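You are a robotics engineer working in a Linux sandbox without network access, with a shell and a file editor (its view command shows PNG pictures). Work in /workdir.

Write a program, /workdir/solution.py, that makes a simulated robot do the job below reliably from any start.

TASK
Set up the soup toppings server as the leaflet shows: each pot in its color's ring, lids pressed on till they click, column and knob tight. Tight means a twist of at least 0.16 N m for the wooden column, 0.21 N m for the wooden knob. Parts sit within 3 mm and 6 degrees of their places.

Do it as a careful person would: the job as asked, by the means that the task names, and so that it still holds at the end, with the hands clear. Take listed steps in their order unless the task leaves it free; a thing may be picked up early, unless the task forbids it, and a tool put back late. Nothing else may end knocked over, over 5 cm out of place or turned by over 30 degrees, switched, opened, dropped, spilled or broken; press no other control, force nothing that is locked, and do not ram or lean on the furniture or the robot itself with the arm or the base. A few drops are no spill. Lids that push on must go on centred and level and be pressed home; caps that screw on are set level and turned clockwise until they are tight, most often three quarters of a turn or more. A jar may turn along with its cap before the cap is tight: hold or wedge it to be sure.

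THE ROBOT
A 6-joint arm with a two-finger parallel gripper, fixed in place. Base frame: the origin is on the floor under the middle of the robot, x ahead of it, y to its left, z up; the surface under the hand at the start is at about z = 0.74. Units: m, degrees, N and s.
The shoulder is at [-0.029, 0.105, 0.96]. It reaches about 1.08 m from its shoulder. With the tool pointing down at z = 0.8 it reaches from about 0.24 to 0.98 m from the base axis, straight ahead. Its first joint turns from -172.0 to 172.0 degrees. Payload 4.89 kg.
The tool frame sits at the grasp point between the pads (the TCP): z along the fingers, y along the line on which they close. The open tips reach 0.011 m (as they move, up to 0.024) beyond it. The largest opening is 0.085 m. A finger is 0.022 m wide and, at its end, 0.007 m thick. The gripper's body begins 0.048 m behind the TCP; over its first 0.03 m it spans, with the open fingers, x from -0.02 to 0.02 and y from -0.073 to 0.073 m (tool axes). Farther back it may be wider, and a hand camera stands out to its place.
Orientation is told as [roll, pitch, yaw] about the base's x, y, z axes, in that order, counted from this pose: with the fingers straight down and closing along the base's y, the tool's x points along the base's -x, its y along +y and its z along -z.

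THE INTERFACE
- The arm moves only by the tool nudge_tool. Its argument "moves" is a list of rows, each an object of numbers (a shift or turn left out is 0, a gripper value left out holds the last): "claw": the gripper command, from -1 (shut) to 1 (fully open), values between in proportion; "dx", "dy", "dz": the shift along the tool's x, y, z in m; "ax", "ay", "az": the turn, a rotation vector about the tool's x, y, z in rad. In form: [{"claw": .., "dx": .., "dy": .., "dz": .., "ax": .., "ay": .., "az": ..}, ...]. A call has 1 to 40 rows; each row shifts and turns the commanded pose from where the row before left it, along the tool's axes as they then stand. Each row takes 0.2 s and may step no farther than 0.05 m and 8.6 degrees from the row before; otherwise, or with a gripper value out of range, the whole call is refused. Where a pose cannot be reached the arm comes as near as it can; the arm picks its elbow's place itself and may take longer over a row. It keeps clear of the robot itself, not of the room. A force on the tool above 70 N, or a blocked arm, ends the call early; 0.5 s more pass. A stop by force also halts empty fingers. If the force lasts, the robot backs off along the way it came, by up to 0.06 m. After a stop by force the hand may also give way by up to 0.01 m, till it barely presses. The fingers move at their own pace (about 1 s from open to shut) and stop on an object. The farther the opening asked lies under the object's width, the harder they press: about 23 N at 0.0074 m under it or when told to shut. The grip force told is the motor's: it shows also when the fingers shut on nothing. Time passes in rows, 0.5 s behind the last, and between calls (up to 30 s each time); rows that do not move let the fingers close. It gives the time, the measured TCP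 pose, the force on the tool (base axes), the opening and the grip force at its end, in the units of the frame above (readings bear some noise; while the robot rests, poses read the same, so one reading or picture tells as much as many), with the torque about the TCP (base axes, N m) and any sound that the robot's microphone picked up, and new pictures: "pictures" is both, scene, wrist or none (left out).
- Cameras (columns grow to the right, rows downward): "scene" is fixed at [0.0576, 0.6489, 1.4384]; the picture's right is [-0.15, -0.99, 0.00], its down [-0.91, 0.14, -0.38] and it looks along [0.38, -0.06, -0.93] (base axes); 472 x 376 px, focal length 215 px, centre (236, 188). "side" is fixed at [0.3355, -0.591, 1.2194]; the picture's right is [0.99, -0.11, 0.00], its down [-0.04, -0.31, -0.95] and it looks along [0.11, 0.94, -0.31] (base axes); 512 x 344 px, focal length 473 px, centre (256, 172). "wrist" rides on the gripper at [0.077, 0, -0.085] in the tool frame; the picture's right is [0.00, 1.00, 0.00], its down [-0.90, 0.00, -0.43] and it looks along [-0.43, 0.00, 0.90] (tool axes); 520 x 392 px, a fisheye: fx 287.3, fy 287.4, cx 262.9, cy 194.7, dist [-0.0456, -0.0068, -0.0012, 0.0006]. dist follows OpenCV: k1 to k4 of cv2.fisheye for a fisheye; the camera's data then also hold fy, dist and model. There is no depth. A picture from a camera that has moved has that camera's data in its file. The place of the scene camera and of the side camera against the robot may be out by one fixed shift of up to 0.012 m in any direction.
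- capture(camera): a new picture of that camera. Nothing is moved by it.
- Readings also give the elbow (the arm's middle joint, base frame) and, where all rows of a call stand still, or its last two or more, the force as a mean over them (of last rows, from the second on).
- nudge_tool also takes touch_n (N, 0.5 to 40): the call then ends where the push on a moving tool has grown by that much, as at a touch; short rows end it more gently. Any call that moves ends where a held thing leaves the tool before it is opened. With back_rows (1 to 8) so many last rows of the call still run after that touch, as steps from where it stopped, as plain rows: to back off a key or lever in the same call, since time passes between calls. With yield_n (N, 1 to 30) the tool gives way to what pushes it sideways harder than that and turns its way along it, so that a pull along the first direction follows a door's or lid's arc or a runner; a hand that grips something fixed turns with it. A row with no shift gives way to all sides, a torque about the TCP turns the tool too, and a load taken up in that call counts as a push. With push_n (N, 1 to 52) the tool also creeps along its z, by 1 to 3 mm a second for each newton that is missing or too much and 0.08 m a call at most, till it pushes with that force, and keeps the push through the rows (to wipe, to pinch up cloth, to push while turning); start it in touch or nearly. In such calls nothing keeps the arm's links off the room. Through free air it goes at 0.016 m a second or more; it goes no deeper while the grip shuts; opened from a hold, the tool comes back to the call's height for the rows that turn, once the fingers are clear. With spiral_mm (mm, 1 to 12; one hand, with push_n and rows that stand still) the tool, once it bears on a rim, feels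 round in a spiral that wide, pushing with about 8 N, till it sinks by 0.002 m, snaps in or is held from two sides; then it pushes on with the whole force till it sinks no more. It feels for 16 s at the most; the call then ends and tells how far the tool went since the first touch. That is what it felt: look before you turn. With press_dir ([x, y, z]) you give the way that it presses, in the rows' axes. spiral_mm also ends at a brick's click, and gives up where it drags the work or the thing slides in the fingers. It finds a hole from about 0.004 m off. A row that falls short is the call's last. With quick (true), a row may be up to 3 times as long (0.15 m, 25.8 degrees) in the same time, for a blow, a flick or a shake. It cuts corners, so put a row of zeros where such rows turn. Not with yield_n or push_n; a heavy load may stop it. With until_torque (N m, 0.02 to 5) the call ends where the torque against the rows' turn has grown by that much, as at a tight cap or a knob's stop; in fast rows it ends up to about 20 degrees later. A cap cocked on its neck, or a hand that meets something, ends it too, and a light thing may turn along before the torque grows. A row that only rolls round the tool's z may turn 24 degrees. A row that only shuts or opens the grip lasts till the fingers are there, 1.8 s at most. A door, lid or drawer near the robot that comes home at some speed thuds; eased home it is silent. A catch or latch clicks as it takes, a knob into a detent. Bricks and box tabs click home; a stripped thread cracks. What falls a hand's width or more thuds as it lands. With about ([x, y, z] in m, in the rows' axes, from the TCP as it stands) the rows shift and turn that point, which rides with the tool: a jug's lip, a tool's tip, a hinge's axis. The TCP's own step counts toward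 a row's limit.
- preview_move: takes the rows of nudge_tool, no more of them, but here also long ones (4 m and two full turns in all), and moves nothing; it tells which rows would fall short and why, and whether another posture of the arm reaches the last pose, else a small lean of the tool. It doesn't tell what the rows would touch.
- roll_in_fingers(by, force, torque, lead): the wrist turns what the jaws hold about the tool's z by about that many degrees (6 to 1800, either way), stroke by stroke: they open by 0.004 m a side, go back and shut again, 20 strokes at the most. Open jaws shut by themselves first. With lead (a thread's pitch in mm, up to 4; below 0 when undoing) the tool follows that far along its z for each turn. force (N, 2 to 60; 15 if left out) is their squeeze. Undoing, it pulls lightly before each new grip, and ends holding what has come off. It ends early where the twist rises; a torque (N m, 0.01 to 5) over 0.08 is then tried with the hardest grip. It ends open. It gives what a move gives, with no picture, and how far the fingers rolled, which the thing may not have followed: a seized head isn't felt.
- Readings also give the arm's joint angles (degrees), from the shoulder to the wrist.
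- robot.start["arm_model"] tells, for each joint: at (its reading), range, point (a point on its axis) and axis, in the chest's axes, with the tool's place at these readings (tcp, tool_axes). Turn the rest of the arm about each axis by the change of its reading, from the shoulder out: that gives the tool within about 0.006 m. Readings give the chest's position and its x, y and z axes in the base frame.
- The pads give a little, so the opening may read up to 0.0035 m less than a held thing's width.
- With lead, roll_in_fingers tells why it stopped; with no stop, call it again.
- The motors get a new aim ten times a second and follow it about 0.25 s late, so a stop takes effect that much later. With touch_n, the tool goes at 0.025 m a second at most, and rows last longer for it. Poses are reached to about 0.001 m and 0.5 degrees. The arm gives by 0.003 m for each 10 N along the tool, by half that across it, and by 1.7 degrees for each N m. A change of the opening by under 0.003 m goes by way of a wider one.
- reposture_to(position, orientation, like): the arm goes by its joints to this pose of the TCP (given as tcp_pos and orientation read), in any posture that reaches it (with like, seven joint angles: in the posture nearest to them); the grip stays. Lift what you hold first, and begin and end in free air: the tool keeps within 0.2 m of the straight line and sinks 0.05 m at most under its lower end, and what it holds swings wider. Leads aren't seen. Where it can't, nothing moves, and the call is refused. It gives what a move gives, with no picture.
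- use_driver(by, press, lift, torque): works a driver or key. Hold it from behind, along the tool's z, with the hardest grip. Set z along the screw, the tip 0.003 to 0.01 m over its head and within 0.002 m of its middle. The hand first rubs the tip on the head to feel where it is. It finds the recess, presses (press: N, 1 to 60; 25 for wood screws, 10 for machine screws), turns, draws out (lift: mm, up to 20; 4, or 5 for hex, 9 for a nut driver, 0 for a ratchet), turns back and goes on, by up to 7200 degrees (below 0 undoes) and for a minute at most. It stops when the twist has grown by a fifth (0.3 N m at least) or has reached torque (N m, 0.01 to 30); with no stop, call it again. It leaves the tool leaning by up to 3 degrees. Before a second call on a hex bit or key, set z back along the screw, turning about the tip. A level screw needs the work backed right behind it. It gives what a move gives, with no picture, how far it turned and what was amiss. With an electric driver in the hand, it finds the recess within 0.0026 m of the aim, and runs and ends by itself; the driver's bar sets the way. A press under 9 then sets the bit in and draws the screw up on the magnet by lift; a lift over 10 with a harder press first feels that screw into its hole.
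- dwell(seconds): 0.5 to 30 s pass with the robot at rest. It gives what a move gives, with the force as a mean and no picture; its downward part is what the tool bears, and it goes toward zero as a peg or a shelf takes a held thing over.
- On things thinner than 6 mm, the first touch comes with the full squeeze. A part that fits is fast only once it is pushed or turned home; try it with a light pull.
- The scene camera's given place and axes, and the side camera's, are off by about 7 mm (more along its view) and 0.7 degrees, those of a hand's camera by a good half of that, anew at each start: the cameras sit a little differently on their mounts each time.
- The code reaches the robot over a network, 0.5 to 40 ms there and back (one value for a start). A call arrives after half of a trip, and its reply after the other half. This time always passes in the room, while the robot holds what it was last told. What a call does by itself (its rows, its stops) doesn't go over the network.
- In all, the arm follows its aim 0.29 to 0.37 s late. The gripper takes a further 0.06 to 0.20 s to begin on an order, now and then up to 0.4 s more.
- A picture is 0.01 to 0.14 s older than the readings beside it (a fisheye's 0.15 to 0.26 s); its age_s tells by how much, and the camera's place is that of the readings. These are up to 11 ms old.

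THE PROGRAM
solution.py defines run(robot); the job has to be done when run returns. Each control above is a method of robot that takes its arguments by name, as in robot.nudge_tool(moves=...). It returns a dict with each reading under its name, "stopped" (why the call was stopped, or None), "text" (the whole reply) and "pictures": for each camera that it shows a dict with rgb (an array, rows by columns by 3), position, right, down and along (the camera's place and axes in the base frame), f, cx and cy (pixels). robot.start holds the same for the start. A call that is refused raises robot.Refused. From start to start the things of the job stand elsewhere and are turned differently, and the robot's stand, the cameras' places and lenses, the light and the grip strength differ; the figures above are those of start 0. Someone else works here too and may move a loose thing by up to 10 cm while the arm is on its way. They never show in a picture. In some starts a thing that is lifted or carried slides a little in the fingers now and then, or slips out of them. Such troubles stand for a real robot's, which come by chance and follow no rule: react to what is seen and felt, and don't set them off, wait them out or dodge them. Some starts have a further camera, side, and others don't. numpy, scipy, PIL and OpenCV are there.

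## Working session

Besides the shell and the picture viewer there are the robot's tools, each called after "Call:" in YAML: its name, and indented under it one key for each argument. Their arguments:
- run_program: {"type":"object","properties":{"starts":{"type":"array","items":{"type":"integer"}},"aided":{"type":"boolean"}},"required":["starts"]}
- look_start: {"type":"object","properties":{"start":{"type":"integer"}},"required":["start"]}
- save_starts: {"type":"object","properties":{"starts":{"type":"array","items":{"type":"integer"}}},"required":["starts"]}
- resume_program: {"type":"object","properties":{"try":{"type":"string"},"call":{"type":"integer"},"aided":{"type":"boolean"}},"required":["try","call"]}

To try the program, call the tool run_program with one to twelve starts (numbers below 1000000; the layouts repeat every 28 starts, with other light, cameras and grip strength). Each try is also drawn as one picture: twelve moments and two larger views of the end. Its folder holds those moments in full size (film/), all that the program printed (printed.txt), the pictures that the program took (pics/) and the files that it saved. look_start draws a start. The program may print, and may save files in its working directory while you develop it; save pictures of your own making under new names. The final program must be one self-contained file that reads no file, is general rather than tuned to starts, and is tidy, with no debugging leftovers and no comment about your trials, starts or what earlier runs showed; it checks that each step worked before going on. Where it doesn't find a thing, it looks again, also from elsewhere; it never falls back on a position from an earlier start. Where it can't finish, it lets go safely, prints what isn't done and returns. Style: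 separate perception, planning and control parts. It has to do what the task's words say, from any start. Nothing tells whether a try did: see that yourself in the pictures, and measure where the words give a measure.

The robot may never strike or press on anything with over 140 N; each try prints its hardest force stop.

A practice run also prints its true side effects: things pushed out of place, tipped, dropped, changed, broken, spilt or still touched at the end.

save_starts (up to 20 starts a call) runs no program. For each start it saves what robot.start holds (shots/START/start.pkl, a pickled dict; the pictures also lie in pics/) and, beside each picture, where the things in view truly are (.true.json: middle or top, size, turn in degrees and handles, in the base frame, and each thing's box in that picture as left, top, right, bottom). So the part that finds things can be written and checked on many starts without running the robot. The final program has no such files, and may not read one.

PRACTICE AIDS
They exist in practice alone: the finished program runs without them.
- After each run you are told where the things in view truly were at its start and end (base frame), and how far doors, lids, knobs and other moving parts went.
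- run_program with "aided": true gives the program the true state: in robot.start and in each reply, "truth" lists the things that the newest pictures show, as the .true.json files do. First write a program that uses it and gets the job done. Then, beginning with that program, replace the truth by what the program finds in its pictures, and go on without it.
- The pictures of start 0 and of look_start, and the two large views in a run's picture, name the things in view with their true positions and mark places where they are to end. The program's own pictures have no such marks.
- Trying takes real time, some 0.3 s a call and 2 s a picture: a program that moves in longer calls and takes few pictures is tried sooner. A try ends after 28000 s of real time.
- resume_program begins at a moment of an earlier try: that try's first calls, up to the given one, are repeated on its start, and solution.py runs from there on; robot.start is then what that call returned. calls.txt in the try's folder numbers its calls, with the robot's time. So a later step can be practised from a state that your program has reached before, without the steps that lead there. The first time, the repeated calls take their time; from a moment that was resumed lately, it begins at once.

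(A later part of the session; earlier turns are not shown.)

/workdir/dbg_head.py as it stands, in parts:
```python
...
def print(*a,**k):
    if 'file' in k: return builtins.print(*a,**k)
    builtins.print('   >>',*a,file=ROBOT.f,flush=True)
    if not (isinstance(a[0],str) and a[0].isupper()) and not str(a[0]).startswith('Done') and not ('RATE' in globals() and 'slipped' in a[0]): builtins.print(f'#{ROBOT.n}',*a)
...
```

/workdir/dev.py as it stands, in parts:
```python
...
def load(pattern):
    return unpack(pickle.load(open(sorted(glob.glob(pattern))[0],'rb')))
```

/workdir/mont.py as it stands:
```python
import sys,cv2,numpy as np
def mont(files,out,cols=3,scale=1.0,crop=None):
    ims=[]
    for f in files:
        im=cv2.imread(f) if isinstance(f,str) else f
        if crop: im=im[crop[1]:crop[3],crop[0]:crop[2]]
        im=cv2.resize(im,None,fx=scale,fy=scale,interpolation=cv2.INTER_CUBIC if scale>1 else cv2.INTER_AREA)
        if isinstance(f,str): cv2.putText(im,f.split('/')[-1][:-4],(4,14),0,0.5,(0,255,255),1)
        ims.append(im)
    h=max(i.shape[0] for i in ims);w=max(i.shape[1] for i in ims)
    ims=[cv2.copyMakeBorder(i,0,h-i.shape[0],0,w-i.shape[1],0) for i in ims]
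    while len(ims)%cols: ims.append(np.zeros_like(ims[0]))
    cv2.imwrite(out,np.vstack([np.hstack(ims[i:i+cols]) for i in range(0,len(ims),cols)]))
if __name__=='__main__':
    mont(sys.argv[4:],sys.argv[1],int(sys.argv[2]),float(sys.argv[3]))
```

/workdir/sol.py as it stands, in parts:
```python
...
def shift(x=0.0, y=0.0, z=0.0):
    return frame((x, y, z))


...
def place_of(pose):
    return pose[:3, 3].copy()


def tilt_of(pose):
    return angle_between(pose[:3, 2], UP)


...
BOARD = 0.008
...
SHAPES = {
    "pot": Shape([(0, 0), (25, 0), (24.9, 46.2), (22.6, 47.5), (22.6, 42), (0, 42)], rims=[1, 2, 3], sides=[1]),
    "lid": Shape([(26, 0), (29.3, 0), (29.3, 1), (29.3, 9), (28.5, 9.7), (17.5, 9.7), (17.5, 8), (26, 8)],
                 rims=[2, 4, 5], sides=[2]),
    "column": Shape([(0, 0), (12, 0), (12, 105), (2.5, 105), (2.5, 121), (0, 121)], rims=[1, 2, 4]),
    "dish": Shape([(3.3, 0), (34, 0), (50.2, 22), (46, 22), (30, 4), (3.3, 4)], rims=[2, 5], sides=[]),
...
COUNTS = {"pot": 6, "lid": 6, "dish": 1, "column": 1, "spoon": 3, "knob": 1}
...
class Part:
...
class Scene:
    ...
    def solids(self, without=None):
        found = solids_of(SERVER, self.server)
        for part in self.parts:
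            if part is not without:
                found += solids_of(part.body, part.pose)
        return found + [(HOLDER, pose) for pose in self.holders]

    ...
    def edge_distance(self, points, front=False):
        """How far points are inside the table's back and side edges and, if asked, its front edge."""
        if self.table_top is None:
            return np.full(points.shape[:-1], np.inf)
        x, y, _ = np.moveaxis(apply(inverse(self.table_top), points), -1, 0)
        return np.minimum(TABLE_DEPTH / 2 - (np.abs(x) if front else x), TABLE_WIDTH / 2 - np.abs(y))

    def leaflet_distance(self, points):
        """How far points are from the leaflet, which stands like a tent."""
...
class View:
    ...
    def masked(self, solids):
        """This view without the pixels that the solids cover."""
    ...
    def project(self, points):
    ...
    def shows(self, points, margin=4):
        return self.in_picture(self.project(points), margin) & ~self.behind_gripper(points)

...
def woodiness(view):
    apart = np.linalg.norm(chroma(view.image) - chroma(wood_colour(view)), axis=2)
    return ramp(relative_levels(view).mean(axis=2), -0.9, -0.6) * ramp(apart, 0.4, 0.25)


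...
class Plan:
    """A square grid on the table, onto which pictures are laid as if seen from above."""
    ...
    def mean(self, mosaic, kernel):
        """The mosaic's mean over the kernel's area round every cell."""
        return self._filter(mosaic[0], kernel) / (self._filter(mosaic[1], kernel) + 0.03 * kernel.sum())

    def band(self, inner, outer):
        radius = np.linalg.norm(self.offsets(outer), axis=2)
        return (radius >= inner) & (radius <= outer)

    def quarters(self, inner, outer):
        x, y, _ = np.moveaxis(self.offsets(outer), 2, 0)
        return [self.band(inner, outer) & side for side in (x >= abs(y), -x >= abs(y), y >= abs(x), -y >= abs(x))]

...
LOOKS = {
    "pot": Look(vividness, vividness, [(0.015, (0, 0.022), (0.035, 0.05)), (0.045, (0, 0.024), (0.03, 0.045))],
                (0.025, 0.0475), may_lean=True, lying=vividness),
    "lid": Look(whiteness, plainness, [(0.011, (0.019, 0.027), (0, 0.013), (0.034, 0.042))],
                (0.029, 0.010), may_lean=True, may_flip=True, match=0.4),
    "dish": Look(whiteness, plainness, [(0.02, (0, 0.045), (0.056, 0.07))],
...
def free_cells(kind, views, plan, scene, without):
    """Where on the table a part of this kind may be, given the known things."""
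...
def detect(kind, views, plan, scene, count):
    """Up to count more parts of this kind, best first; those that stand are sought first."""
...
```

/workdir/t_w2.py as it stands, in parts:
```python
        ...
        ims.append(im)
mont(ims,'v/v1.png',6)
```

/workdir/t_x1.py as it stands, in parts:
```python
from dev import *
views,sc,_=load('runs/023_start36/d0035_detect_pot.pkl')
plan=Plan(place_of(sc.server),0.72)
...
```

```bash
cd /workdir; cat src/m_task.py
```

```text
# ======================================================================================
# Task: handling the parts
# ======================================================================================

# Where a part is tried, one place after the other, if it does not go in at once; in units of its play.
SEARCH_PATTERN = [np.zeros(3)] + [r * heading(a) for r, first in ((1, 0), (2, 30))
                                  for a in first + np.array([0, 180, 60, 240, 120, 300])]


class Fitter(Lookout):
    """Takes a part, sets it in its place, and makes sure that it sits there."""

    ATTEMPTS = 6

    def install(self, part, seat_in_server):
        """Brings the part to its seat, which is given in the server's frame."""
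        for _ in range(self.ATTEMPTS):
            try:
                turned = self.pick_up(part, self.scene.server @ seat_in_server)
                if not self.set_in(seat_in_server @ turned):
                    print(f"The {part.name} does not go in; taking it anew.")
                    self.put_aside()
                elif (part.kind == "lid" and self.arm.snapped) or self.check_seated(part):
                    return
                else:
                    print(f"The {part.name} does not sit right; taking it again.")
            except Dropped:
                print(f"The {part.name} slipped out of the fingers; looking for it.")
                self.find_dropped(part, self.scene.server @ seat_in_server)
        raise Trouble(f"the {part.name} does not stay in its place")

    def find_dropped(self, part, seat):
        """Finds the part that has left the fingers; it may have come down on its seat, or back into its holder."""
        last, holders = place_of(self.arm.pose @ self.hold), self.scene.holders
        way_back = place_of(part.pose) - last
        self.note_hold()
        self.arm.set_opening(HANDLING[part.kind].release)
        self.withdraw()
        if flat_distance(last, place_of(seat)) < 0.01:
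            part.pose = raised(seat, HANDLING[part.kind].thread)
            if self.check_seated(part):
                part.placed = False
                return
        if part.kind == "spoon" and holders and flat_distance(last, place_of(holders[-1])) < 0.03:
            part.pose, part.in_holder = holders.pop(), True
        else:
            # The hand has gone on a little since the part fell.
            part.pose = shift(*last[:2], self.scene.table)
            self.search(part, last + unit(way_back) * min(np.linalg.norm(way_back), 0.05))

    def pick_up(self, part, seat):
        """Takes the part so that it can go to its seat; returns how it will be turned there.

        Where no grip does that, the part is first stood or laid on a clearing, or else drawn into the open.
        """
        searched, futile = False, []
        for _ in range(8):
            shunned = []
            grip = self.take(part, seat, "seat", shunned)
            if grip:
                return grip.turn
            if not self.move_to_clearing(part, shunned):
                if searched and not self.drag(part, futile):
                    break
                self.search(part, part.middle)
                searched = True
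        raise Trouble(f"the {part.name} cannot be gripped where it is")

    def move_to_clearing(self, part, shunned):
        """Stands the part on a clearing, or else lays it there; returns whether it could be gripped for that."""
        for purpose in ("stand", "lay"):
            clearing = self.planner.choose_clearing(part, purpose)
            grip = self.take(part, clearing, purpose, shunned)
            if grip:
                self.set_down(clearing, grip.turn)
                return True
        return False

    def drag(self, part, futile):
        """Draws the part along under the shut fingertips; returns whether there was a way to."""
        arm, plan = self.arm, None if part.in_holder else self.planner.choose_drag(part, futile)
        if plan is None:
            return False
        tool, way = plan
        futile.append(way)
        self.travel(tool @ shift(z=-STANDOFF), 0.0)
        if not arm.move(raised(tool, 0.008), step=0.005, touch_n=3):
            arm.slide(-(tool[2, 3] - self.scene.table) * UP, touch_n=2)
        press = dict(push_n=4, press_dir=(-arm.pose[2, :3]).tolist())
        arm.run_rows([{} for _ in range(5)], **press)
        arm.slide(way, step=0.003, touch_n=10, **press)
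        arm.slide(0.004 * UP)
        self.withdraw()
        part.pose = moved(part.pose, way)
        return True

    def take(self, part, seat, purpose, shunned):
        """Grips and lifts the part; returns the grip, or None if none suits the seat or gets a hold.

        The tool poses at which the fingers get no hold are added to shunned.
        """
        misses = 0
        for _ in range(self.ATTEMPTS):
            grip = self.planner.choose_grip(part, seat, self.arm.pose, shunned, purpose)
            if grip and not self.inspect(part, grip):
                print(f"The {part.name} is not where it was; looking for it.")
                self.search(part, part.middle)
                continue
            grip = self.planner.choose_grip(part, seat, self.arm.pose, shunned, purpose)
            if not grip:
                break
            if self.grasp(part, part.pose @ grip.tool, grip.opening):
                self.note_taken(part, grip)
                if not (purpose == "seat" and self.is_on_thread(seat)):
                    self.arm.move(raised(self.arm.pose, LIFT), step=0.012)
                return grip
            shunned.append(part.pose @ grip.tool)
            misses += 1
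            if misses == 2:
                break
        return None

    def inspect(self, part, grip):
        """Measures the part from close by, on the way to the grip; returns whether it is still there."""
        if part.kind == "spoon" and not (part.in_holder or part.lying or part.perched):
            return self.check_spoon(part)
        approach = part.pose @ grip.tool @ shift(z=-STANDOFF)
        if part.kind == "spoon" or part.lying or part.perched or angle_between(approach[:3, 2], -UP) > 52:
            views = self.close_views(part)
        else:
            poses = self.planner.beside(approach, grip.opening, self.arm.pose), approach
            wide = max(grip.opening, 0.06)
            views = [self.look_from(pose, wide if self.planner.is_free(pose, wide) else grip.opening)
                     for pose in poses if pose is not None]
        return self.confirm(part, views)

    def grasp(self, part, tool, opening):
        """Goes down to the tool pose and shuts the fingers; returns whether they hold the part."""
        arm, approach = self.arm, tool @ shift(z=-STANDOFF)
        self.travel(approach, opening)
        if not arm.move(tool @ shift(z=-0.005), step=0.005, touch_n=3):
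            arm.settle(tool, within=0.0009, touch_n=4)
        if np.linalg.norm(place_of(arm.pose) - place_of(tool)) < (0.004 if part.lying else 0.0022):
            # A lying spoon is so thin that the fingertips must go right down to what it lies on.
            if part.lying and part.kind == "spoon" and arm.slide(-0.004 * UP, step=0.001, touch_n=2):
                arm.slide(0.001 * UP)
            if -0.004 < arm.set_opening(0) - HANDLING[part.kind].width < 0.003:
                return True
            arm.set_opening(opening)
        arm.move(approach, step=0.015)
        return False

    def note_taken(self, part, grip):
        """Notes how the part sits in the fingers, which have centred it."""
        off = apply(inverse(self.arm.pose), place_of(part.pose @ grip.tool))
        self.note_hold(part, moved(inverse(grip.tool), off * (1, 0, 1)))
        self.scene.vacate(part)

    def is_on_thread(self, seat):
        """Whether the held part is one that screws on, and stands on its stud."""
        handling = HANDLING[self.held.kind]
        near = flat_distance(place_of(self.arm.pose @ self.hold), place_of(seat)) < 0.005
        return handling.tight > 0 and near and self.gap_over(seat) < handling.entry

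    def hover(self, seat, height):
        """Brings the held part over the seat and measures how it sits in the fingers; returns the view."""
        view = self.look_from(raised(seat, height) @ inverse(self.hold))
        if self.held.kind != "spoon":
            self.hold = measure_hold(self.held, self.hold, view)
        return view

    def gap_over(self, seat):
        return (self.arm.pose @ self.hold)[2, 3] - seat[2, 3]

    def sink(self, seat, force=3.0):
        """Lowers the held part till it meets something; returns how far over the seat it then is."""
        self.arm.slide(-(max(self.gap_over(seat), 0) + 0.002 + 0.0004 * force) * UP, touch_n=force)
        return self.gap_over(seat)

    def aim_at(self, seat, height):
        self.arm.settle(raised(seat, height) @ inverse(self.hold), point=place_of(self.hold), touch_n=5)

    def set_down(self, clearing, turned):
        """Sets the held part down on a free place, turned as given; an upright spoon goes into a holder."""
        part, place = self.held, clearing @ turned
        self.hover(place, HANDLING[part.kind].entry + HOVER)
        if part.kind == "spoon" and tilt_of(place) < 45:
            if not self.insert(place):
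                raise Trouble("the spoon does not go into a holder")
            self.scene.holders = [pose for pose in self.scene.holders if pose is not clearing]
            part.in_holder = True
        else:
            self.aim_at(place, 0.005)
            self.sink(place)
        self.let_go(place)
        if part.lying:
            part.pose = clearing
            self.search(part, place_of(clearing))

    def put_aside(self):
        """Sets the held part down on a free place."""
        clearing = self.planner.choose_clearing(self.held)
        turned = self.planner.choose_turn(self.held, self.hold, raised(clearing, 0.01))
        if turned is None:
            raise Trouble(f"there is no place to set the {self.held.name} down")
        self.set_down(clearing, turned)

    def let_go(self, pose):
        """Opens the fingers and draws the hand back; the part is left at the given pose."""
        part = self.held
        part.pose = pose
        self.note_hold()
        self.arm.set_opening(HANDLING[part.kind].release)
        self.withdraw()

    def withdraw(self):
        clear = self.arm.pose @ shift(z=-STANDOFF)
        if self.arm.move(clear, step=0.018):
            self.arm.move(clear, step=0.018)

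    def set_in(self, seat_in_server):
        """Sets the held part into its seat, fastens it as it needs, and lets go; returns whether it went in."""
        part, handling = self.held, HANDLING[self.held.kind]
        if not (self.is_on_thread(self.scene.server @ seat_in_server) or self.bring_in(seat_in_server)):
            return False
        seat = part.pose = self.scene.server @ seat_in_server
        if handling.tight:
            self.screw_down(seat)
        if part.kind == "lid" and not self.arm.snapped:
            self.sink(seat, force=12.0)
        self.let_go(seat)
        if part.kind == "lid":
            self.press_home(part)
        part.placed = True
        return True

    def bring_in(self, seat_in_server):
        """Takes the held part to its seat, wherever the server now stands, and into it; returns whether it is in."""
        height = HANDLING[self.held.kind].entry + HOVER
        for _ in range(2):
            if not self.check_server(self.hover(self.scene.server @ seat_in_server, height)):
                self.hover(self.scene.server @ seat_in_server, height)
            if self.insert(self.scene.server @ seat_in_server):
                return True
            self.arm.move(raised(self.arm.pose, HOVER), step=0.012)
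        return False

    def insert(self, seat):
        """Lowers the held part into its seat, feeling for the way in; returns whether it got there."""
        arm, handling = self.arm, HANDLING[self.held.kind]
        arm.sounds = ""
        for offset in SEARCH_PATTERN:
            self.aim_at(moved(seat, handling.play * offset), handling.entry + 0.003)
            unloaded = arm.force()
            gap = self.sink(seat)
            if gap > handling.entry - 0.0025 and handling.tight:
                arm.run_rows([{}, {}, {}], push_n=8, spiral_mm=3)
                gap = self.gap_over(seat)
                if gap > handling.entry - 0.0025 and self.thread_holds(unloaded):
                    return True
            if gap < handling.entry - 0.0025:
                break
        else:
            return False
        for _ in range(6):
            if gap < handling.thread + 0.0013 or arm.snapped:
                break
            aside = (arm.force() - unloaded) * (1, 1, 0)
            arm.slide(0.0003 * aside * min(1.0, 3.0 / np.linalg.norm(aside)) + 0.0005 * UP)
            gap = self.sink(seat)
        return gap < handling.thread + 0.003 or arm.snapped or handling.tight > 0 or self.is_well_in(seat)

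    def is_well_in(self, seat):
        """Whether the held part, which has met something early, is so far in that it may be let go."""
        entry = HANDLING[self.held.kind].entry
        if self.held.kind == "spoon":
            return self.gap_over(seat) < entry - 0.006
        self.hold = measure_hold(self.held, self.hold, self.arm.view())
        pose = self.arm.pose @ self.hold
        return (self.gap_over(seat) < entry - 0.0025 and tilt_of(pose) < 6
                and flat_distance(place_of(pose), place_of(seat)) < 0.003)

    def thread_holds(self, unloaded):
        """Whether the thread has taken the part that is pressed onto it; that is tried with a light pull."""
        self.arm.slide(0.005 * UP, step=0.001)
        if (self.arm.force() - unloaded)[2] > -4:
            return False
        self.arm.slide(-0.003 * UP, step=0.001)
        return True

    def press_home(self, lid):
        """Unless the lid has clicked, presses it with both fingertips on its rim till it does."""
        arm, opening = self.arm, 0.04
        tips = shift(z=lid.shape.height) @ POINTING_DOWN @ shift(z=-fingertip_reach(opening))
        tools = [tool for tool in lid.pose @ TURNS @ tips if arm.kinematics.reaches(raised(tool, 0.03))]
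        nearest = sorted(tools, key=lambda tool: abs(arm.kinematics.roll(tool) - arm.kinematics.roll(arm.pose)))
        for tool, force in zip(nearest[::12], (25, 32, 38)):
            if arm.snapped:
                return
            self.travel(raised(tool, 0.03), opening)
            arm.settle(raised(tool, 0.013), within=0.001)
            arm.slide(-(0.016 + 0.0004 * force) * UP, touch_n=force)
            self.withdraw()
        if not arm.snapped:
            print("A lid was pressed hard but no click was heard.")

    def check_seated(self, part):
        """Whether pictures show the part on its seat; if it sits higher or aslant, its pose is the measured one."""
        if part.kind == "spoon":
            part.placed = self.check_spoon(part)
            return part.placed
        seat, others = part.pose, self.scene.solids(part)
        part.views = [self.arm.view()]
        for stops in ([(40, -10, 0, 0.24)], [(-40, -10, 0, 0.24)], []):
            pose, match = measure_seated(part, seat, part.views, others)
            off = place_of(pose) - place_of(seat)
            print("SEATED", part.name, np.round(off * 1000, 1), round(match, 2))
            upright = part.kind != "pot" or not part.strayed or roughness(pose, part.views[:1], []) >= ROUGH
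            if upright and match > LOOKS[part.kind].match and np.hypot(*off[:2]) < 0.0028 and off[2] < 0.0018:
                return True
            part.views += self.look_at(part.middle, stops)
        seen = measure(part, part.views, self.scene, part)
        if seen.lowest > seat[2, 3] - 0.003:
            part.pose = seen.pose
        part.placed = False
        return False

    def regrip(self, part, angle):
        """Takes the standing part anew, upright, so that the hand can roll by as much of the angle as may be."""
        arm = self.arm
        tool = self.planner.choose_stroke(part, angle)
        arm.set_opening(HANDLING[part.kind].width + 0.014)
        arm.roll(arm.kinematics.roll(tool) - arm.kinematics.roll(arm.pose))
        arm.settle(tool, within=0.0005)
        unloaded = arm.twist(2)
        if abs(arm.set_opening(0) - HANDLING[part.kind].width) > 0.004:
            raise Trouble(f"the fingers get no hold on the {part.name}")
        self.hold = inverse(arm.pose) @ part.pose
        return unloaded

    def screw_down(self, seat):
        """Turns the held part down its thread, stroke by stroke, and then tight."""
        arm, part, handling = self.arm, self.held, HANDLING[self.held.kind]
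        turned, stops = 0.0, 0
        for stroke in range(14):
            part.pose = raised(seat, max(handling.thread - turned / 360 * THREAD_PITCH, 0))
            if stroke or angle_between(arm.pose[:3, 2], -UP) > 2:
                self.regrip(part, 360)
                arm.slide(-THREAD_PITCH * UP)
            before = arm.kinematics.roll(arm.pose)
            stops = stops + 1 if arm.roll(self.planner.roll_room(part, arm.pose, 360), until_torque=0.1) else 0
            turned += arm.kinematics.roll(arm.pose) - before
            if stops > (0 if turned > 0.5 * 360 * handling.thread / THREAD_PITCH else 2):
                part.pose = seat
                if self.tighten(part):
                    return
        raise Trouble(f"the {part.name} does not get tight")

    def tighten(self, part):
        """Twists in small steps till the wrist feels well over the twist that makes the part tight."""
        arm, tight = self.arm, HANDLING[part.kind].tight
        unloaded, twists, most = self.regrip(part, 180), [0.0, 0.0], 0.0
        arm.roll(90, pace=3, until_torque=tight)
        while most < 1.6 * tight and len(twists) < 32:
            arm.roll(2.5)
            twists.append(arm.twist(1) - unloaded)
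            most = max(most, np.mean(twists[-3:]))
        print("TIGHT", part.name, round(most, 3), round(unloaded, 3), np.round(twists[2:], 2))
        return most > tight + 0.05

    def label_error(self, pot, ring):
        """Measures where the pot stands in its ring; returns by how much its label is turned from the leaflet's way."""
        seat, others = self.scene.server @ ring, self.scene.solids(pot)
        ahead = yaw_of(seat) + 90 - self.bearing_of(pot.middle)
        for asides in ((-55, 55), (180,), (0,)):
            yaws = sorted((wrap(ahead + aside) for aside in asides), key=abs)
            pot.views += self.look_at(pot.middle, [(yaw, -15, 0, 0.2) for yaw in yaws])
            pose, _ = measure_seated(pot, seat, pot.views, others, rise=0.0)
            offset = place_of(pose) - place_of(seat)
            pot.pose = moved(seat, offset * min(0.7, RING_PLAY / (np.linalg.norm(offset) + 1e-9)))
            pose, margin = read_label(pot, pot.views, others)
            if margin > 3:
                break
        print("LABEL", pot.name, round(wrap(yaw_of(pose) - yaw_of(seat)), 1), round(margin, 1), len(pot.views), np.round(offset * 1000, 1))
        pot.views = []
        return wrap(yaw_of(pose) - yaw_of(seat)) if margin > 1 else 0.0

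    def face_label_ahead(self, pot, ring):
        """Turns a pot in its ring till its label faces the way that the leaflet shows."""
        handling = HANDLING[pot.kind]
        for _ in range(4):
            error = self.label_error(pot, ring)
            if abs(error) < 3.5:
                return
            tool = self.planner.choose_stroke(pot, error)
            if self.grasp(pot, tool, handling.width + np.mean(handling.spare)):
                self.arm.roll(self.planner.roll_room(pot, tool, error), pace=10)
                self.arm.set_opening(handling.release)
                self.withdraw()
            if not self.check_seated(pot):
                self.install(pot, ring)


# ======================================================================================
# Task: the leaflet's steps
# ======================================================================================

class Assembly(Fitter):
    """The steps of the leaflet, in its order."""

    def easiest(self, kind, seat_of):
        """Of the loose parts of this kind, the one that can be gripped best."""
        def cost(part):
            grip = self.planner.choose_grip(part, self.scene.server @ seat_of(part), self.arm.pose)
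            return grip.cost if grip else np.inf

        self.need_all(kind)
        return min(self.scene.loose(kind), key=cost)

    def set_pots(self):
        def ring_of(pot):
            return RING_PLACES[list(HUES).index(pot.colour)]

        for _ in range(COUNTS["pot"]):
            pot = self.easiest("pot", ring_of)
            self.install(pot, ring_of(pot))
            self.face_label_ahead(pot, ring_of(pot))

    def press_on_lids(self):
        for pot in self.scene.all_of("pot"):
            seat = inverse(self.scene.server) @ raised(pot.pose, LID_SEAT)
            self.install(self.easiest("lid", lambda _: seat), seat)

    def stack(self, kind):
        self.need_all(kind)
        self.install(self.scene.all_of(kind)[0], shift(z=STACK_SEATS[kind]))

    def set_spoons(self):
        for socket in SOCKET_PLACES:
            spoon = self.easiest("spoon", lambda _: socket)
            for _ in range(3):
                self.install(spoon, socket)
                if abs(wrap(yaw_of(spoon.pose) - yaw_of(self.scene.server))) < 5:
                    break

    def steps(self):
        return [("finding the parts", self.survey),
                ("the pots in their rings", self.set_pots),
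                ("the lids on the pots", self.press_on_lids),
                ("the column", lambda: self.stack("column")),
                ("the dish", lambda: self.stack("dish")),
                ("the knob", lambda: self.stack("knob")),
                ("the spoons in their sockets", self.set_spoons)]

    def stand_clear(self):
        """Sets down whatever is in the hand, and takes the hand up and away from the server."""
        try:
            if self.held and not self.is_on_thread(self.held.pose):
                self.put_aside()
        except Trouble:
            self.arm.carrying = False
            self.sink(shift(z=self.scene.table))
        if self.held:
            self.let_go(self.arm.pose @ self.hold)
        self.travel(self.high_pose(0.42, self.bearing_of(place_of(self.scene.server))))


def run(robot):
    job = Assembly(Arm(robot))
    steps = job.steps()
    for done, (name, step) in enumerate(steps):
        try:
            step()
        except (Trouble, robot.Refused) as trouble:
            print(f"Stopped: {trouble}. Not done: {', '.join(name for name, _ in steps[done:])}.")
            break
        print(f"Done: {name}.")
    try:
        job.stand_clear()
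    except (Trouble, robot.Refused) as trouble:
        print(f"The hand could not be taken clear: {trouble}.")
```

```bash
cd /workdir; cat src/h_planner.py src/i_control.py | head -480
```

```text
# ======================================================================================
# Planning: grips, view points and routes
# ======================================================================================

FULL_OPENING = 0.085
PAD_WIDTH = 0.022
WRIST_RADIUS = 0.065
HAND_CAMERA = np.array([0.077, 0.0, -0.085])
CLEAR_SIGHT = unit([-0.30, 0.0, 0.95])      # the hand camera's line of sight that the fingers hide least
STANDOFF = 0.07                             # a grip is approached, and left, from this far along the tool
LIFT = 0.035                                # a part is first lifted straight up by this much
HOVER = 0.025                               # and is looked at this far over where it goes in
DRAG = 0.06                                 # a part that is hemmed in is drawn this far into the open
PITCHES = np.array([0, 8, -8, 16, -16, 24, -24, 32, -32, 40, -40, 50, -50])
LYING_PITCHES = np.array([32, -32, 40, -40, 48, -48, 56, -56, 64, -64, 72, -72, 80])
YAWS = np.arange(0, 360, 10)
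TURNS = np.array([turn("z", yaw) for yaw in YAWS])


@dataclasses.dataclass
class Handling:
    """How a kind of part is held and set in its place."""
    width: float          # between the pads
    tips: float           # the fingertips' height over the part's foot
    entry: float          # how far over its seat the part meets its ring, rim, stud or socket
    play: float = 0.001   # how far off the middle it still goes in
    thread: float = 0.0   # how far over its seat its thread stops it
    tight: float = 0.0    # the twist (N m) at which it is tight
    spare: tuple = (0.014, 0.007)   # by how much the fingers may be wider than the part on their way to it

    @property
    def release(self):
        return self.width + 0.007


HANDLING = {
    "pot": Handling(0.050, 0.027, 0.010),
    "lid": Handling(0.0586, 0.0015, 0.0078),
    "column": Handling(0.024, 0.076, 0.010, thread=0.004, tight=0.16),
    "dish": Handling(0.005, 0.0105, 0.016, spare=(0.011,)),
    "knob": Handling(0.028, 0.025, 0.012, thread=0.007, tight=0.21),
    "spoon": Handling(0.009, 0.058, 0.028, play=0.0022, spare=(0.023,)),
}


@dataclasses.dataclass
class Grip:
    tool: np.ndarray      # the tool's pose in the part's frame
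    opening: float        # on the way to the part
    turn: np.ndarray      # how the part will be turned on its seat
    cost: float


def side_grip(kind, pitch, tips, lying=False):
    """The tool's pose in the part's frame with the pads on both sides of the part, leaning by pitch from its axis."""
    width, side = HANDLING[kind].width, np.sign(pitch)
    back = shift(z=-fingertip_reach(width))
    if lying:
        # The pads' lower corner reaches past the part's axis, but not down to the table.
        past = min(width / 2 - 0.0015, 0.008)
        return tool_pose((-side * past, 0, tips + 0.006), 0, pitch) @ shift(-side * PAD_WIDTH / 2) @ back
    if kind == "spoon":
        return tool_pose(tips * UP, 0, pitch) @ back
    # Leaning pads meet a broad part near their lower corner.
    tips += 0.004 * abs(np.sin(np.radians(pitch)))
    return tool_pose(tips * UP, 0, pitch) @ shift(side * 0.007 * min(abs(pitch) / 15, 1)) @ back


def grip_table(takes, leaves):
    """Each style of grip at every yaw: the tool's poses in the part's frame and in the frame of its next place."""
    return TURNS @ np.array(takes)[:, None], TURNS @ np.array(leaves)[:, None]


@functools.cache
def standing_grips(kind, lying=False):
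    """Grips that take the part as it stands or lies, and stand it upright."""
    handling = HANDLING[kind]
    if kind == "dish":
        wall = shift(0, -0.038, handling.tips) @ POINTING_DOWN @ turn("x", -38)
        styles = [wall @ turn("z", flip) @ shift(z=-fingertip_reach(handling.width)) for flip in (0, 180)]
    else:
        styles = [side_grip(kind, pitch, handling.tips, lying) for pitch in (LYING_PITCHES if lying else PITCHES)]
    return grip_table(styles, styles)


@functools.cache
def overturning_grips(kind):
    """Grips that take an upside-down part low at its side, and set it on its edge past its tipping point
    or, if it is not flat, on its side."""
    shape, takes, leaves = SHAPES[kind], [], []
    tips = max(shape.height - HANDLING[kind].tips - 0.012, 0.0015)
    overturn = 110 if shape.height < shape.radius else 90
    for pitch in (54, 60, 66, 72):
        take, leave = shape.overturned @ side_grip(kind, pitch, tips), tool_pose((0, 0, 0), 0, pitch - overturn)
        hull = apply(leave @ inverse(take), shape.hull)
        takes.append(take)
        leaves.append(moved(leave, (shape.radius, 0, 0) - hull[np.argmin(hull[:, 2])]))
    return grip_table(takes, leaves)


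@functools.cache
def laying_grips(kind):
    """Grips that take a long, lying part from above anywhere along its shaft, and lay it down again."""
    shape = SHAPES[kind]
    takes = [side_grip(kind, 90, tips, lying=True) @ turn("z", flip)
             for tips in np.arange(0.014, shape.outline[2, 1], 0.012) for flip in (0, 180)]
    laid = shift(z=HANDLING[kind].width / 2) @ lying_stance(shape, 0) @ turn("z", 180)
    return grip_table(takes, laid @ takes)


def grips_for(part, purpose):
    """The grips with which to "seat" the part on the server, or to "stand" or "lay" it on a clearing; or None."""
    if part.upside_down:
        return overturning_grips(part.kind) if purpose == "stand" and part.kind != "dish" else None
    if purpose == "lay":
        return laying_grips(part.kind) if part.lying and not part.shape.stubby else None
    if part.kind == "spoon" and 60 < lean_of(part.pose) < 89.5:
        return None    # its slant is not known well enough to hit a socket
    if purpose == "seat" and HANDLING[part.kind].tight:
        return None if part.lying else [poses[:1] for poses in standing_grips(part.kind)]
    return standing_grips(part.kind, part.lying)


@functools.cache
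def hand_spheres(opening):
    """Spheres (x, y, z, radius) in the tool frame that outline the hand."""
    half, tip = opening / 2, fingertip_reach(opening)
    finger = [(x, half + y, tip - z, 0.0) for x in (-0.011, -0.004, 0.004, 0.011)
              for y, z in ((0, 0), (0.007, 0), (0.014, 0.007), (0.014, 0.017), (0.015, 0.027), (0, 0.013), (0, 0.026))]
    knuckle = np.array([0, half + 0.0165, tip - 0.042, 0.0135])
    top = np.array([0, 0.0495 + 0.07 * opening, -0.065 - 0.3 * opening, 0.0135])
    finger += list(np.linspace(knuckle, top, 6)) + [(0, 0.4 * half + 0.008, -0.048, 0.019), (0, 0.035, -0.08, 0.028)]
    body = [(0, 0, -0.075, 0.028), (0, 0, -0.115, 0.043), (0, 0, -0.155, 0.048), (0, 0, -0.2, 0.055),
            (0.082, 0, -0.098, 0.024), (0.055, 0, -0.117, 0.022), (-0.042, 0, -0.097, 0.02), (-0.042, 0, -0.115, 0.02)]
    return np.concatenate([finger, np.array(finger) * (1, -1, 1, 1), body])


@functools.cache
def fingertip_touches():
    """Tool poses, upright or leaning, at which the lowest edge of the shut fingertips lies at the origin."""
    poses = []
    for pitch, roll in ((0, 0), (20, 0), (-20, 0), (40, 0), (-40, 0), (0, 20), (0, -20), (0, 35), (0, -35)):
        pose = tool_pose((0, 0, 0), 0, pitch, roll)
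        hand = apply(pose, hand_spheres(0)[:, :3])
        poses.append(moved(pose, -hand[hand[:, 2] < hand[:, 2].min() + 0.001].mean(axis=0)))
    return (TURNS[::2] @ np.array(poses)[:, None]).reshape(-1, 4, 4)


class Planner:
    """Chooses tool poses and ways that the arm reaches and that keep clear of the scene."""

    MARGIN = 0.015
    OVER_LOOSE_THINGS = 0.045

    def __init__(self, kinematics, scene):
        self.kinematics, self.scene = kinematics, scene

    def clearance(self, poses, opening, part=None, hold=None, floor=0.0):
        """For each pose, how near the hand comes to anything but the part; with hold, the part is in the hand."""
        poses = np.asarray(poses)
        spheres = hand_spheres(round(opening, 3))
        if hold is not None:
            spheres = np.r_[spheres, np.c_[apply(hold, part.shape.hull), np.zeros(len(part.shape.hull))]]
        wrist = self.kinematics.wrist(poses)
        forearm = [wrist[2] + length * unit((self.kinematics.origin - wrist[2]) * (1, 1, 0)) for length in (0.08, 0.16)]
        hand = spheres[:, :3] @ poses[:, :3, :3].transpose(0, 2, 1) + poses[:, None, :3, 3]
        points = np.concatenate([hand, np.stack([*wrist, *forearm], axis=1)], axis=1)
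        radii = np.r_[spheres[:, 3], [WRIST_RADIUS] * 5]
        height = (points[..., 2] - radii - np.where(radii > 0, BOARD, 0)).min(axis=1) - self.scene.table - floor
        # The table's height is known well, so the fingertips may come much nearer to it.
        gap = height if floor else height * 10
        room = np.minimum(self.scene.leaflet_distance(points), self.scene.edge_distance(points) + WALL_GAP)
        gap = np.minimum(gap, (room - radii).min(axis=1))
        low_wrist = wrist[0][:, 2] < self.scene.table + 0.25
        for shape, where in self.scene.solids(part):
            reach = np.where(low_wrist, 0.45, 0.2) + shape.radius + shape.height
            near = np.linalg.norm(poses[:, :3, 3] - place_of(where), axis=1) < reach
            distances = shape.distance(apply(inverse(where), points[near])) - radii
            gap[near] = np.minimum(gap[near], distances.min(axis=1, initial=np.inf))
        return gap

    def is_free(self, pose, opening):
        return self.kinematics.reaches(pose) and self.clearance([pose], opening, floor=0.03)[0] > self.MARGIN

    def _costs(self, tools, usable, part, openings, rise):
        """The cost of each tool pose at the part, with the way along the tool and straight up by rise."""
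        tools, costs = tools.reshape(-1, 4, 4), np.full(usable.size, np.inf)
        ways = np.array([tools @ shift(z=-back) for back in (0, 0.012, 0.03, STANDOFF)])
        lifts = np.array([raised(tools, height) for height in (0, rise / 2, rise)])
        chosen = usable.ravel() & self.kinematics.reaches(np.r_[ways, lifts]).all(axis=0)
        if chosen.any():
            gaps = [self.clearance(poses[:, chosen].reshape(-1, 4, 4), opening, part).reshape(len(poses), -1)
                    for poses, opening in zip((ways, lifts), openings)]
            gap = np.concatenate(gaps).min(axis=0)
            lean = np.degrees(np.arccos(np.clip(-tools[chosen, 2, 2], -1, 1)))
            costs[chosen] = np.where(gap > 0.001, 8 * np.clip(1 - gap / 0.011, 0, 1) ** 2 + (lean / 20) ** 2, np.inf)
        return costs.reshape(usable.shape)

    def _pick_costs(self, part, tools):
        """The cost of taking the part with each of these grips, for each opening of the fingers."""
        handling, picks = HANDLING[part.kind], part.pose @ tools
        usable = np.ones(tools.shape[:2], bool)
        if part.kind == "spoon":
            # Steep fingers must have the bowl flat between them.
            usable = (np.abs(tools[..., 2, 2]) < 0.87) | (YAWS % 180 == 0)
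        if part.lying:
            hand = hand_spheres(round(handling.width + handling.spare[-1], 3))
            usable &= (picks[..., 2, :3] @ hand[:, :3].T).min(axis=-1) + picks[..., 2, 3] > part.lowest
        costs = [self._costs(picks, usable, part, (handling.width + spare, handling.width), LIFT) + 1.5 * i
                 for i, spare in enumerate(handling.spare)]
        return np.array(costs) + (12 * np.abs(picks[..., 2, 1]) if part.kind != "dish" else 0)

    def choose_grip(self, part, seat, present, shunned=(), purpose="seat"):
        """The best grip that takes the part from where it is to the seat; None if there is none.

        shunned are the tool poses at which the fingers have failed to close on it.
        """
        handling, grips, on_server = HANDLING[part.kind], grips_for(part, purpose), purpose == "seat"
        if grips is None:
            return None
        tools, leaves = grips
        picks, places, options = part.pose @ tools, seat @ leaves, self._pick_costs(part, tools)
        pick = options.min(axis=0) + np.abs(self.kinematics.roll(picks) - self.kinematics.roll(present)) / 300
        tips = (0, 0, fingertip_reach(handling.width), 1)
        for tool in shunned:
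            near = np.linalg.norm((picks - tool) @ tips, axis=-1) < 0.02
            pick += 20 * (near & (np.abs(picks[..., :3, 1] @ tool[:3, 1]) > 0.85))
        place = self._costs(places, np.ones(pick.shape, bool), part, (handling.release, handling.width),
                            handling.entry + HOVER)
        if purpose == "lay":
            # It is to lie so that it can be stood up from there.
            laid = [dataclasses.replace(part, pose=pose) for pose in places[0] @ inverse(tools[0, 0])]
            place += [min(self._pick_costs(p, standing_grips(part.kind, True)[0]).min(), 50) for p in laid]
        if on_server and handling.tight:
            place += (self.kinematics.roll(places) + self.kinematics.roll_limit) / 100
        turned = YAWS[None, :] - YAWS[:, None]
        total = pick[:, :, None] + place[:, None, :]
        total += np.abs(self.kinematics.roll(picks)[:, :, None] - self.kinematics.roll(places)[:, None, :]) / 300
        if on_server and part.kind == "pot":
            total += 2.5 * (turned != 0)
        if on_server and part.kind == "spoon":
            total += 3 * (turned != 0) + 7 * (turned % 180 != 0)
        style, i, j = np.unravel_index(np.argmin(total), total.shape)
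        if not np.isfinite(total[style, i, j]):
            return None
        opening = handling.width + handling.spare[np.argmin(options[:, style, i])]
        return Grip(tools[style, i], opening, leaves[style, j] @ inverse(tools[style, i]), float(total[style, i, j]))

    def choose_turn(self, part, hold, place):
        """How the held part is best turned to be stood on the place; None if the hand cannot get there."""
        handling = HANDLING[part.kind]
        tools = (place @ TURNS @ inverse(hold))[None]
        costs = self._costs(tools, np.ones((1, len(YAWS)), bool), part, (handling.release, handling.width), HOVER)[0]
        return TURNS[np.argmin(costs)] if np.isfinite(costs).any() else None

    def choose_drag(self, part, futile):
        """A tool pose with the shut fingertips on the part's middle, and the way along which they can draw it
        into the open; or None. futile are the ways that have not moved it."""
        skin, shares = apply(part.pose, part.shape.skin(0.004)), np.linspace(0, 1, 5)
        top = skin[np.linalg.norm((skin - part.middle)[:, :2], axis=1) < 0.01, 2].max(initial=part.lowest)
        tools = shift(*part.middle[:2], top + 0.002) @ fingertip_touches()

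        def cost(way):
            gaps = self.scene.distance(skin + shares[:, None, None] * way, part)
            far = abs(flat_distance(part.middle + way, self.kinematics.origin) - 0.58)
            tried = sum(angle_between(way, other) < 50 for other in futile)
            brink = self.scene.edge_distance(part.middle + way, front=True) < 0.08
            return (300 * np.mean(gaps == 0) - 300 * np.minimum(gaps.min(axis=1), 0.04).mean()
                    + 30 * far + 20 * tried + 100 * brink)

        options = []
        for way in sorted((DRAG * heading(yaw) for yaw in YAWS[::2]), key=cost)[:4]:
            costs = [self._costs(frame(share * way) @ tools, np.ones(len(tools), bool), part, (0, 0), LIFT)
                     for share in shares[::2]]
            costs = np.max(costs, axis=0) + np.abs(self.kinematics.roll(tools)) / 300
            options.append((costs.min() + cost(way), tools[np.argmin(costs)], way))
        best, tool, way = min(options, key=lambda option: option[0])
        return (tool, way) if np.isfinite(best) else None

    def roll_room(self, part, tool, angle):
        """By how much of the angle the hand can roll round the part from this pose, with its fingers open."""
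        steps = np.linspace(0, angle, int(abs(angle) / 5) + 2)
        poses = np.array([tool @ turn("z", step) for step in steps])
        fine = np.abs(self.kinematics.roll(tool) + steps) <= self.kinematics.roll_limit
        fine &= self.clearance(poses, HANDLING[part.kind].release, part) > 0.002
        return float(steps[max(np.cumprod(fine).sum() - 1, 0)])

    def choose_stroke(self, part, angle):
        """An upright tool pose on the part from which the hand rolls by as much of the angle as it can."""
        tools = part.pose @ standing_grips(part.kind)[0][0]
        tools = tools[self.kinematics.reaches(tools)]
        rooms = np.abs([self.roll_room(part, tool, angle) for tool in tools])
        gaps = self.clearance(tools, HANDLING[part.kind].release, part)
        return tools[np.argmax(rooms + 500 * np.minimum(gaps, 0.01))]

    def choose_clearing(self, part, purpose="stand"):
        """A free, level place within easy reach where a part can be set down; a spoon stands in an empty holder."""
        def room(pose):
            return min(flat_distance(place_of(pose), place_of(where)) - shape.radius
                       for shape, where in self.scene.solids(part) if where is not pose)

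        def merit(pose):
            return min(room(pose), 0.12) - 0.3 * abs(flat_distance(place_of(pose), self.kinematics.origin) - 0.58)

        places = self.scene.holders if (part.kind, purpose) == ("spoon", "stand") else self.scene.clearings
        size = part.shape.height / 2 if purpose == "lay" else part.shape.radius
        return max((pose for pose in places if room(pose) > size + 0.004), key=merit,
                   default=shift(*part.middle[:2], part.lowest))

    def viewpoint(self, point, yaw, distance, opening, pitch=0.0, roll=0.0):
        """A free tool pose from which the camera sees the point, as much like the wish as can be; or None."""
        changes = itertools.product((0, -15, 15, -30, 30, -50, 50), (0, -15, 15, -30), (0, 0.04, 0.08, 0.14))
        for aside, lean, farther in sorted(changes, key=lambda c: abs(c[0]) / 15 + abs(c[1]) / 10 + c[2] / 0.03):
            tool = tool_pose((0, 0, 0), yaw + aside, pitch + lean, roll)
            tool = moved(tool, point - apply(tool, HAND_CAMERA + (distance + farther) * CLEAR_SIGHT))
            if self.is_free(tool, opening):
                return tool
        return None

    def beside(self, tool, opening, present):
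        """A free pose for a second look at what lies under the tool; or None."""
        poses = [tool @ shift(x, y, -back) for x, y in ((0, 0.07), (0, -0.07), (-0.05, 0), (0.06, 0))
                 for back in (0.04, 0.08)]
        poses[:4] = sorted(poses[:4], key=lambda pose: round(flat_distance(place_of(pose), place_of(present)), 1))
        return next((pose for pose in poses if self.is_free(pose, opening)), None)

    def route(self, start, goal, opening, part=None, hold=None):
        """The corners of a clear way from start to goal, no higher than it must be; None if there is none."""
        kinematics = self.kinematics

        def least(a, b, floor=0.0):
            poses = kinematics.line(a, b, 0.012, 8.0)
            if (kinematics.spare(poses[1:-1]) < 0.004).any():
                return -np.inf
            return self.clearance(poses, opening, part, hold, floor).min()

        ends = np.minimum(self.clearance([start, goal], opening, part, hold), self.MARGIN) - 0.002
        if flat_distance(place_of(start), place_of(goal)) < 0.1 and least(start, goal) >= ends.min():
            return [goal]
        if least(start, goal, self.OVER_LOOSE_THINGS) >= 2 * self.MARGIN:
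            return [goal]
        heights = max(start[2, 3], goal[2, 3]) + np.arange(0, 0.36, 0.02)
        for needed, height in itertools.product((ends, np.minimum(ends, 0.002)), heights):
            first, last = (kinematics.drawn_in(raised(pose, height - pose[2, 3])) for pose in (start, goal))
            if least(start, first) < needed[0] or least(last, goal) < needed[1]:
                continue
            line = kinematics.line(first, last, 0.012, 8.0)
            for bend in (0, 0.12, -0.12):
                corners = [first, kinematics.drawn_in(line[len(line) // 2], bend), last] if bend else [first, last]
                if all(least(a, b, self.OVER_LOOSE_THINGS) >= self.MARGIN for a, b in zip(corners, corners[1:])):
                    return corners + [goal]
        return None


# ======================================================================================
# Control
# ======================================================================================

class Trouble(Exception):
    """A step did not work."""


class Dropped(Trouble):
    """The held part has left the fingers."""


class Arm:
    """Moves the tool, and keeps the newest readings."""

    MAX_ROWS = 40

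    def __init__(self, robot):
        self.robot = robot
        self.kinematics = Kinematics(robot.start)
        self.reading = robot.start
        self.mount = np.eye(4)
        self.sounds = ""
        self.carrying = False

    @property
    def pose(self):
        axes = Rotation.from_euler("xyz", self.reading["orientation"], degrees=True).as_matrix()
        return frame(self.reading["tcp_pos"], axes) @ POINTING_DOWN

    @property
    def opening(self):
        return self.reading["gripper_width"]

    @property
    def snapped(self):
        """Whether a lid has clicked since the sounds were last cleared."""
        return "snap" in self.sounds

    def call(self, name, **arguments):
        """Runs one control; returns why it was stopped, or None."""
        self.reading = getattr(self.robot, name)(**arguments)
        self.sounds += str(self.reading.get("heard") or "")
        if self.carrying and "left the tool" in (self.reading["stopped"] or ""):
            raise Dropped("the part slipped out of the fingers")
        return self.reading["stopped"]

    def run_rows(self, rows, **options):
        for first in range(0, len(rows), self.MAX_ROWS):
            if self.call("nudge_tool", moves=rows[first:first + self.MAX_ROWS], **options):
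                break
        return self.reading["stopped"]

    def move(self, *targets, step=0.045, twist=8.0, opening=None, rest=1, **options):
        """Goes from the measured pose through the targets, pausing at each."""
        rows = []
        for start, target in zip((self.pose, *targets), targets):
            poses = self.kinematics.line(start, target, step, twist)
            for change in np.linalg.inv(poses[:-1]) @ poses[1:]:
                values = np.r_[place_of(change), Rotation.from_matrix(change[:3, :3]).as_rotvec()]
                rows.append(dict(zip(("dx", "dy", "dz", "ax", "ay", "az"), map(float, values))))
            rows += [{} for _ in range(rest)]
        if opening is not None:
            rows[0]["claw"] = self.claw(opening)
        return self.run_rows(rows, **options)

    def slide(self, offset, step=0.002, **options):
        """Shifts the tool along the base's axes, on top of whatever it presses with."""
        count = int(np.ceil(np.linalg.norm(offset) / step + 1e-9))
        row = dict(zip(("dx", "dy", "dz"), map(float, self.pose[:3, :3].T @ offset / count)))
        return self.run_rows([dict(row) for _ in range(count)], **options)

    def settle(self, target, point=(0, 0, 0), within=0.0004, **options):
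        """Goes to the target, and corrects till a point of the tool stands over its place."""
        stopped = self.move(target, step=0.01, **options)
        for _ in range(6):
            error = apply(target, point) - apply(self.pose, point)
            if stopped or (np.hypot(*error[:2]) < within and abs(error[2]) < 0.001):
                break
            stopped = self.slide(0.6 * error, **options)
        return stopped

    def roll(self, angle, pace=23.0, **options):
        """Rolls the tool about its z, by up to pace degrees a row; a positive angle screws in."""
        count = int(np.ceil(abs(angle) / pace + 1e-9))
        return self.run_rows([{"az": float(np.radians(angle / count))} for _ in range(count)], **options)

    @staticmethod
    def claw(opening):
        return float(np.clip(2 * opening / FULL_OPENING - 1, -1, 1))

    def set_opening(self, opening):
        self.run_rows([{"claw": self.claw(opening)}])
        return self.opening

    def force(self):
        """The mean force on the tool at rest."""
        self.call("dwell", seconds=0.8)
        return np.array(self.reading.get("mean force", self.reading["force"]), float)

    def twist(self, count):
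        """The mean of so many readings of the torque against screwing in, the newest reading first."""
        values = [self.reading["ft_torque"][2]]
        while len(values) < count:
            self.call("dwell", seconds=0.5)
            values.append(self.reading["ft_torque"][2])
        return float(np.mean(values))

    def view(self):
        """The hand camera's picture, once the arm has come to rest."""
        self.run_rows([{}], pictures="wrist")
        return View(self.reading["pictures"]["wrist"], self.pose, self.opening, self.mount)
```

```bash
cd /workdir; cat > t_x2.py <<'E'
from dev import *
views,sc,_=load('runs/023_start36/d0035_detect_pot.pkl')
plan=Plan(place_of(sc.server),0.72)
for k in ('pot','lid','dish','column'): sc.parts+=detect(k,views,plan,sc,COUNTS[k])
for p in sc.parts: print(p.kind,np.round(place_of(p.pose),3),round(tilt_of(p.pose)),round(p.match,2))
kind='spoon';others=sc.solids()
allowed=free_cells(kind,views,plan,sc,None)
t=np.array([0.255,0.757])
cell=np.unravel_index(np.argmin(np.linalg.norm(plan.xy-t,axis=2)),allowed.shape)
print(cell,allowed.shape,allowed[cell], plan.xy[cell])
wood = plan.mosaic(views, [woodiness(view) for view in views], sc.table)
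size=SHAPES[kind].radius
print('wood',plan.mean(wood, plan.band(size + 0.004, size + 0.05))[cell])
cells=np.r_[t,sc.table]
print('edge',sc.edge_distance(cells[None],True),sc.leaflet_distance(cells[None]))
look=LOOKS[kind]
mv=[v.masked(others) for v in views]
features=[look.feature(v) for v in mv]
for height, inside, *outside in look.bands:
    mosaic = plan.mosaic(mv, features, sc.table + BOARD / 2 + height)
    areas = plan.quarters(*outside[0])
    print(height,plan.mean(mosaic, plan.band(*inside))[cell],[round(float(plan.mean(mosaic, a)[cell]),2) for a in areas], mosaic[1][cell])
ims=[]
part=Part(kind,shift(0.255,0.757,0.748),in_holder=True)
for v,f in zip(mv,features):
    if v.shows(part.middle,12):
        c=v.project(part.middle).astype(int)
        def crop(im):
            M=np.float32([[3,0,150-3*c[0]],[0,3,150-3*c[1]]]); return cv2.warpAffine(im,M,(300,300))
        ims.append(np.vstack([crop(v.rgb[:,:,::-1]),crop(np.dstack([f*255*v.free,f*255,f*255]).astype(np.uint8))]))
cv2.imwrite('v/v1.png',np.hstack(ims[:6]))
E
python3 t_x2.py
```

```text
pot [0.257 0.611 0.748] 0 0.66
pot [0.242 0.341 0.74 ] 0 0.61
pot [0.063 0.742 0.74 ] 0 0.6
pot [0.178 0.68  0.747] 0 0.54
pot [0.377 0.791 0.74 ] 0 0.51
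pot [0.243 0.834 0.744] 0 0.42
lid [0.319 0.235 0.741] 0 0.8
lid [0.742 0.027 0.74 ] 0 0.79
lid [0.841 0.122 0.74 ] 0 0.77
lid [0.58  0.258 0.748] 0 0.77
lid [0.623 0.06  0.748] 0 0.74
lid [0.69  0.135 0.748] 0 0.72
dish [0.698 0.32  0.747] 0 0.88
column [0.735 0.24  0.748] 0 0.62
(np.int64(421), np.int64(204)) (576, 576) True [0.2547 0.7578]
wood 0.9625911981477403
edge [0.283] [0.1888]
0.01 0.4051333053935277 [0.05, 0.08, 0.04, 0.03] 2.1851242
0.022 0.19294888223258705 [0.08, 0.13, 0.03, 0.11] 2.1297863
```

```bash
cd /workdir; python3 t_x1.py
```

```text
[0.372 0.63  0.744] [0.374 0.637 0.748] 0.46 True 5
[0.31  0.695 0.744] [0.314 0.696 0.748] 0.44 True 5
[ 0.67  -0.02   0.744] [ 0.658 -0.007  0.756] 0.1 False 3
[0.74  0.218 0.744] [0.738 0.237 0.746] 0.48 False 5
[0.147 0.68  0.744] [0.154 0.701 0.717] 0.15 False 5
[0.212 0.84  0.744] [0.221 0.828 0.742] 0.23 False 4
[0.215 0.323 0.744] [0.237 0.32  0.737] 0.14 False 5
[0.03  0.738 0.744] [0.046 0.74  0.751] 0.16 False 4
[ 0.635 -0.286  0.744] [ 0.623 -0.288  0.738] 0.09 False 2
[0.254 0.756 0.748] 0.4140883961493307 [np.float64(0.34), np.float64(0.44), np.float64(0.47)]
```

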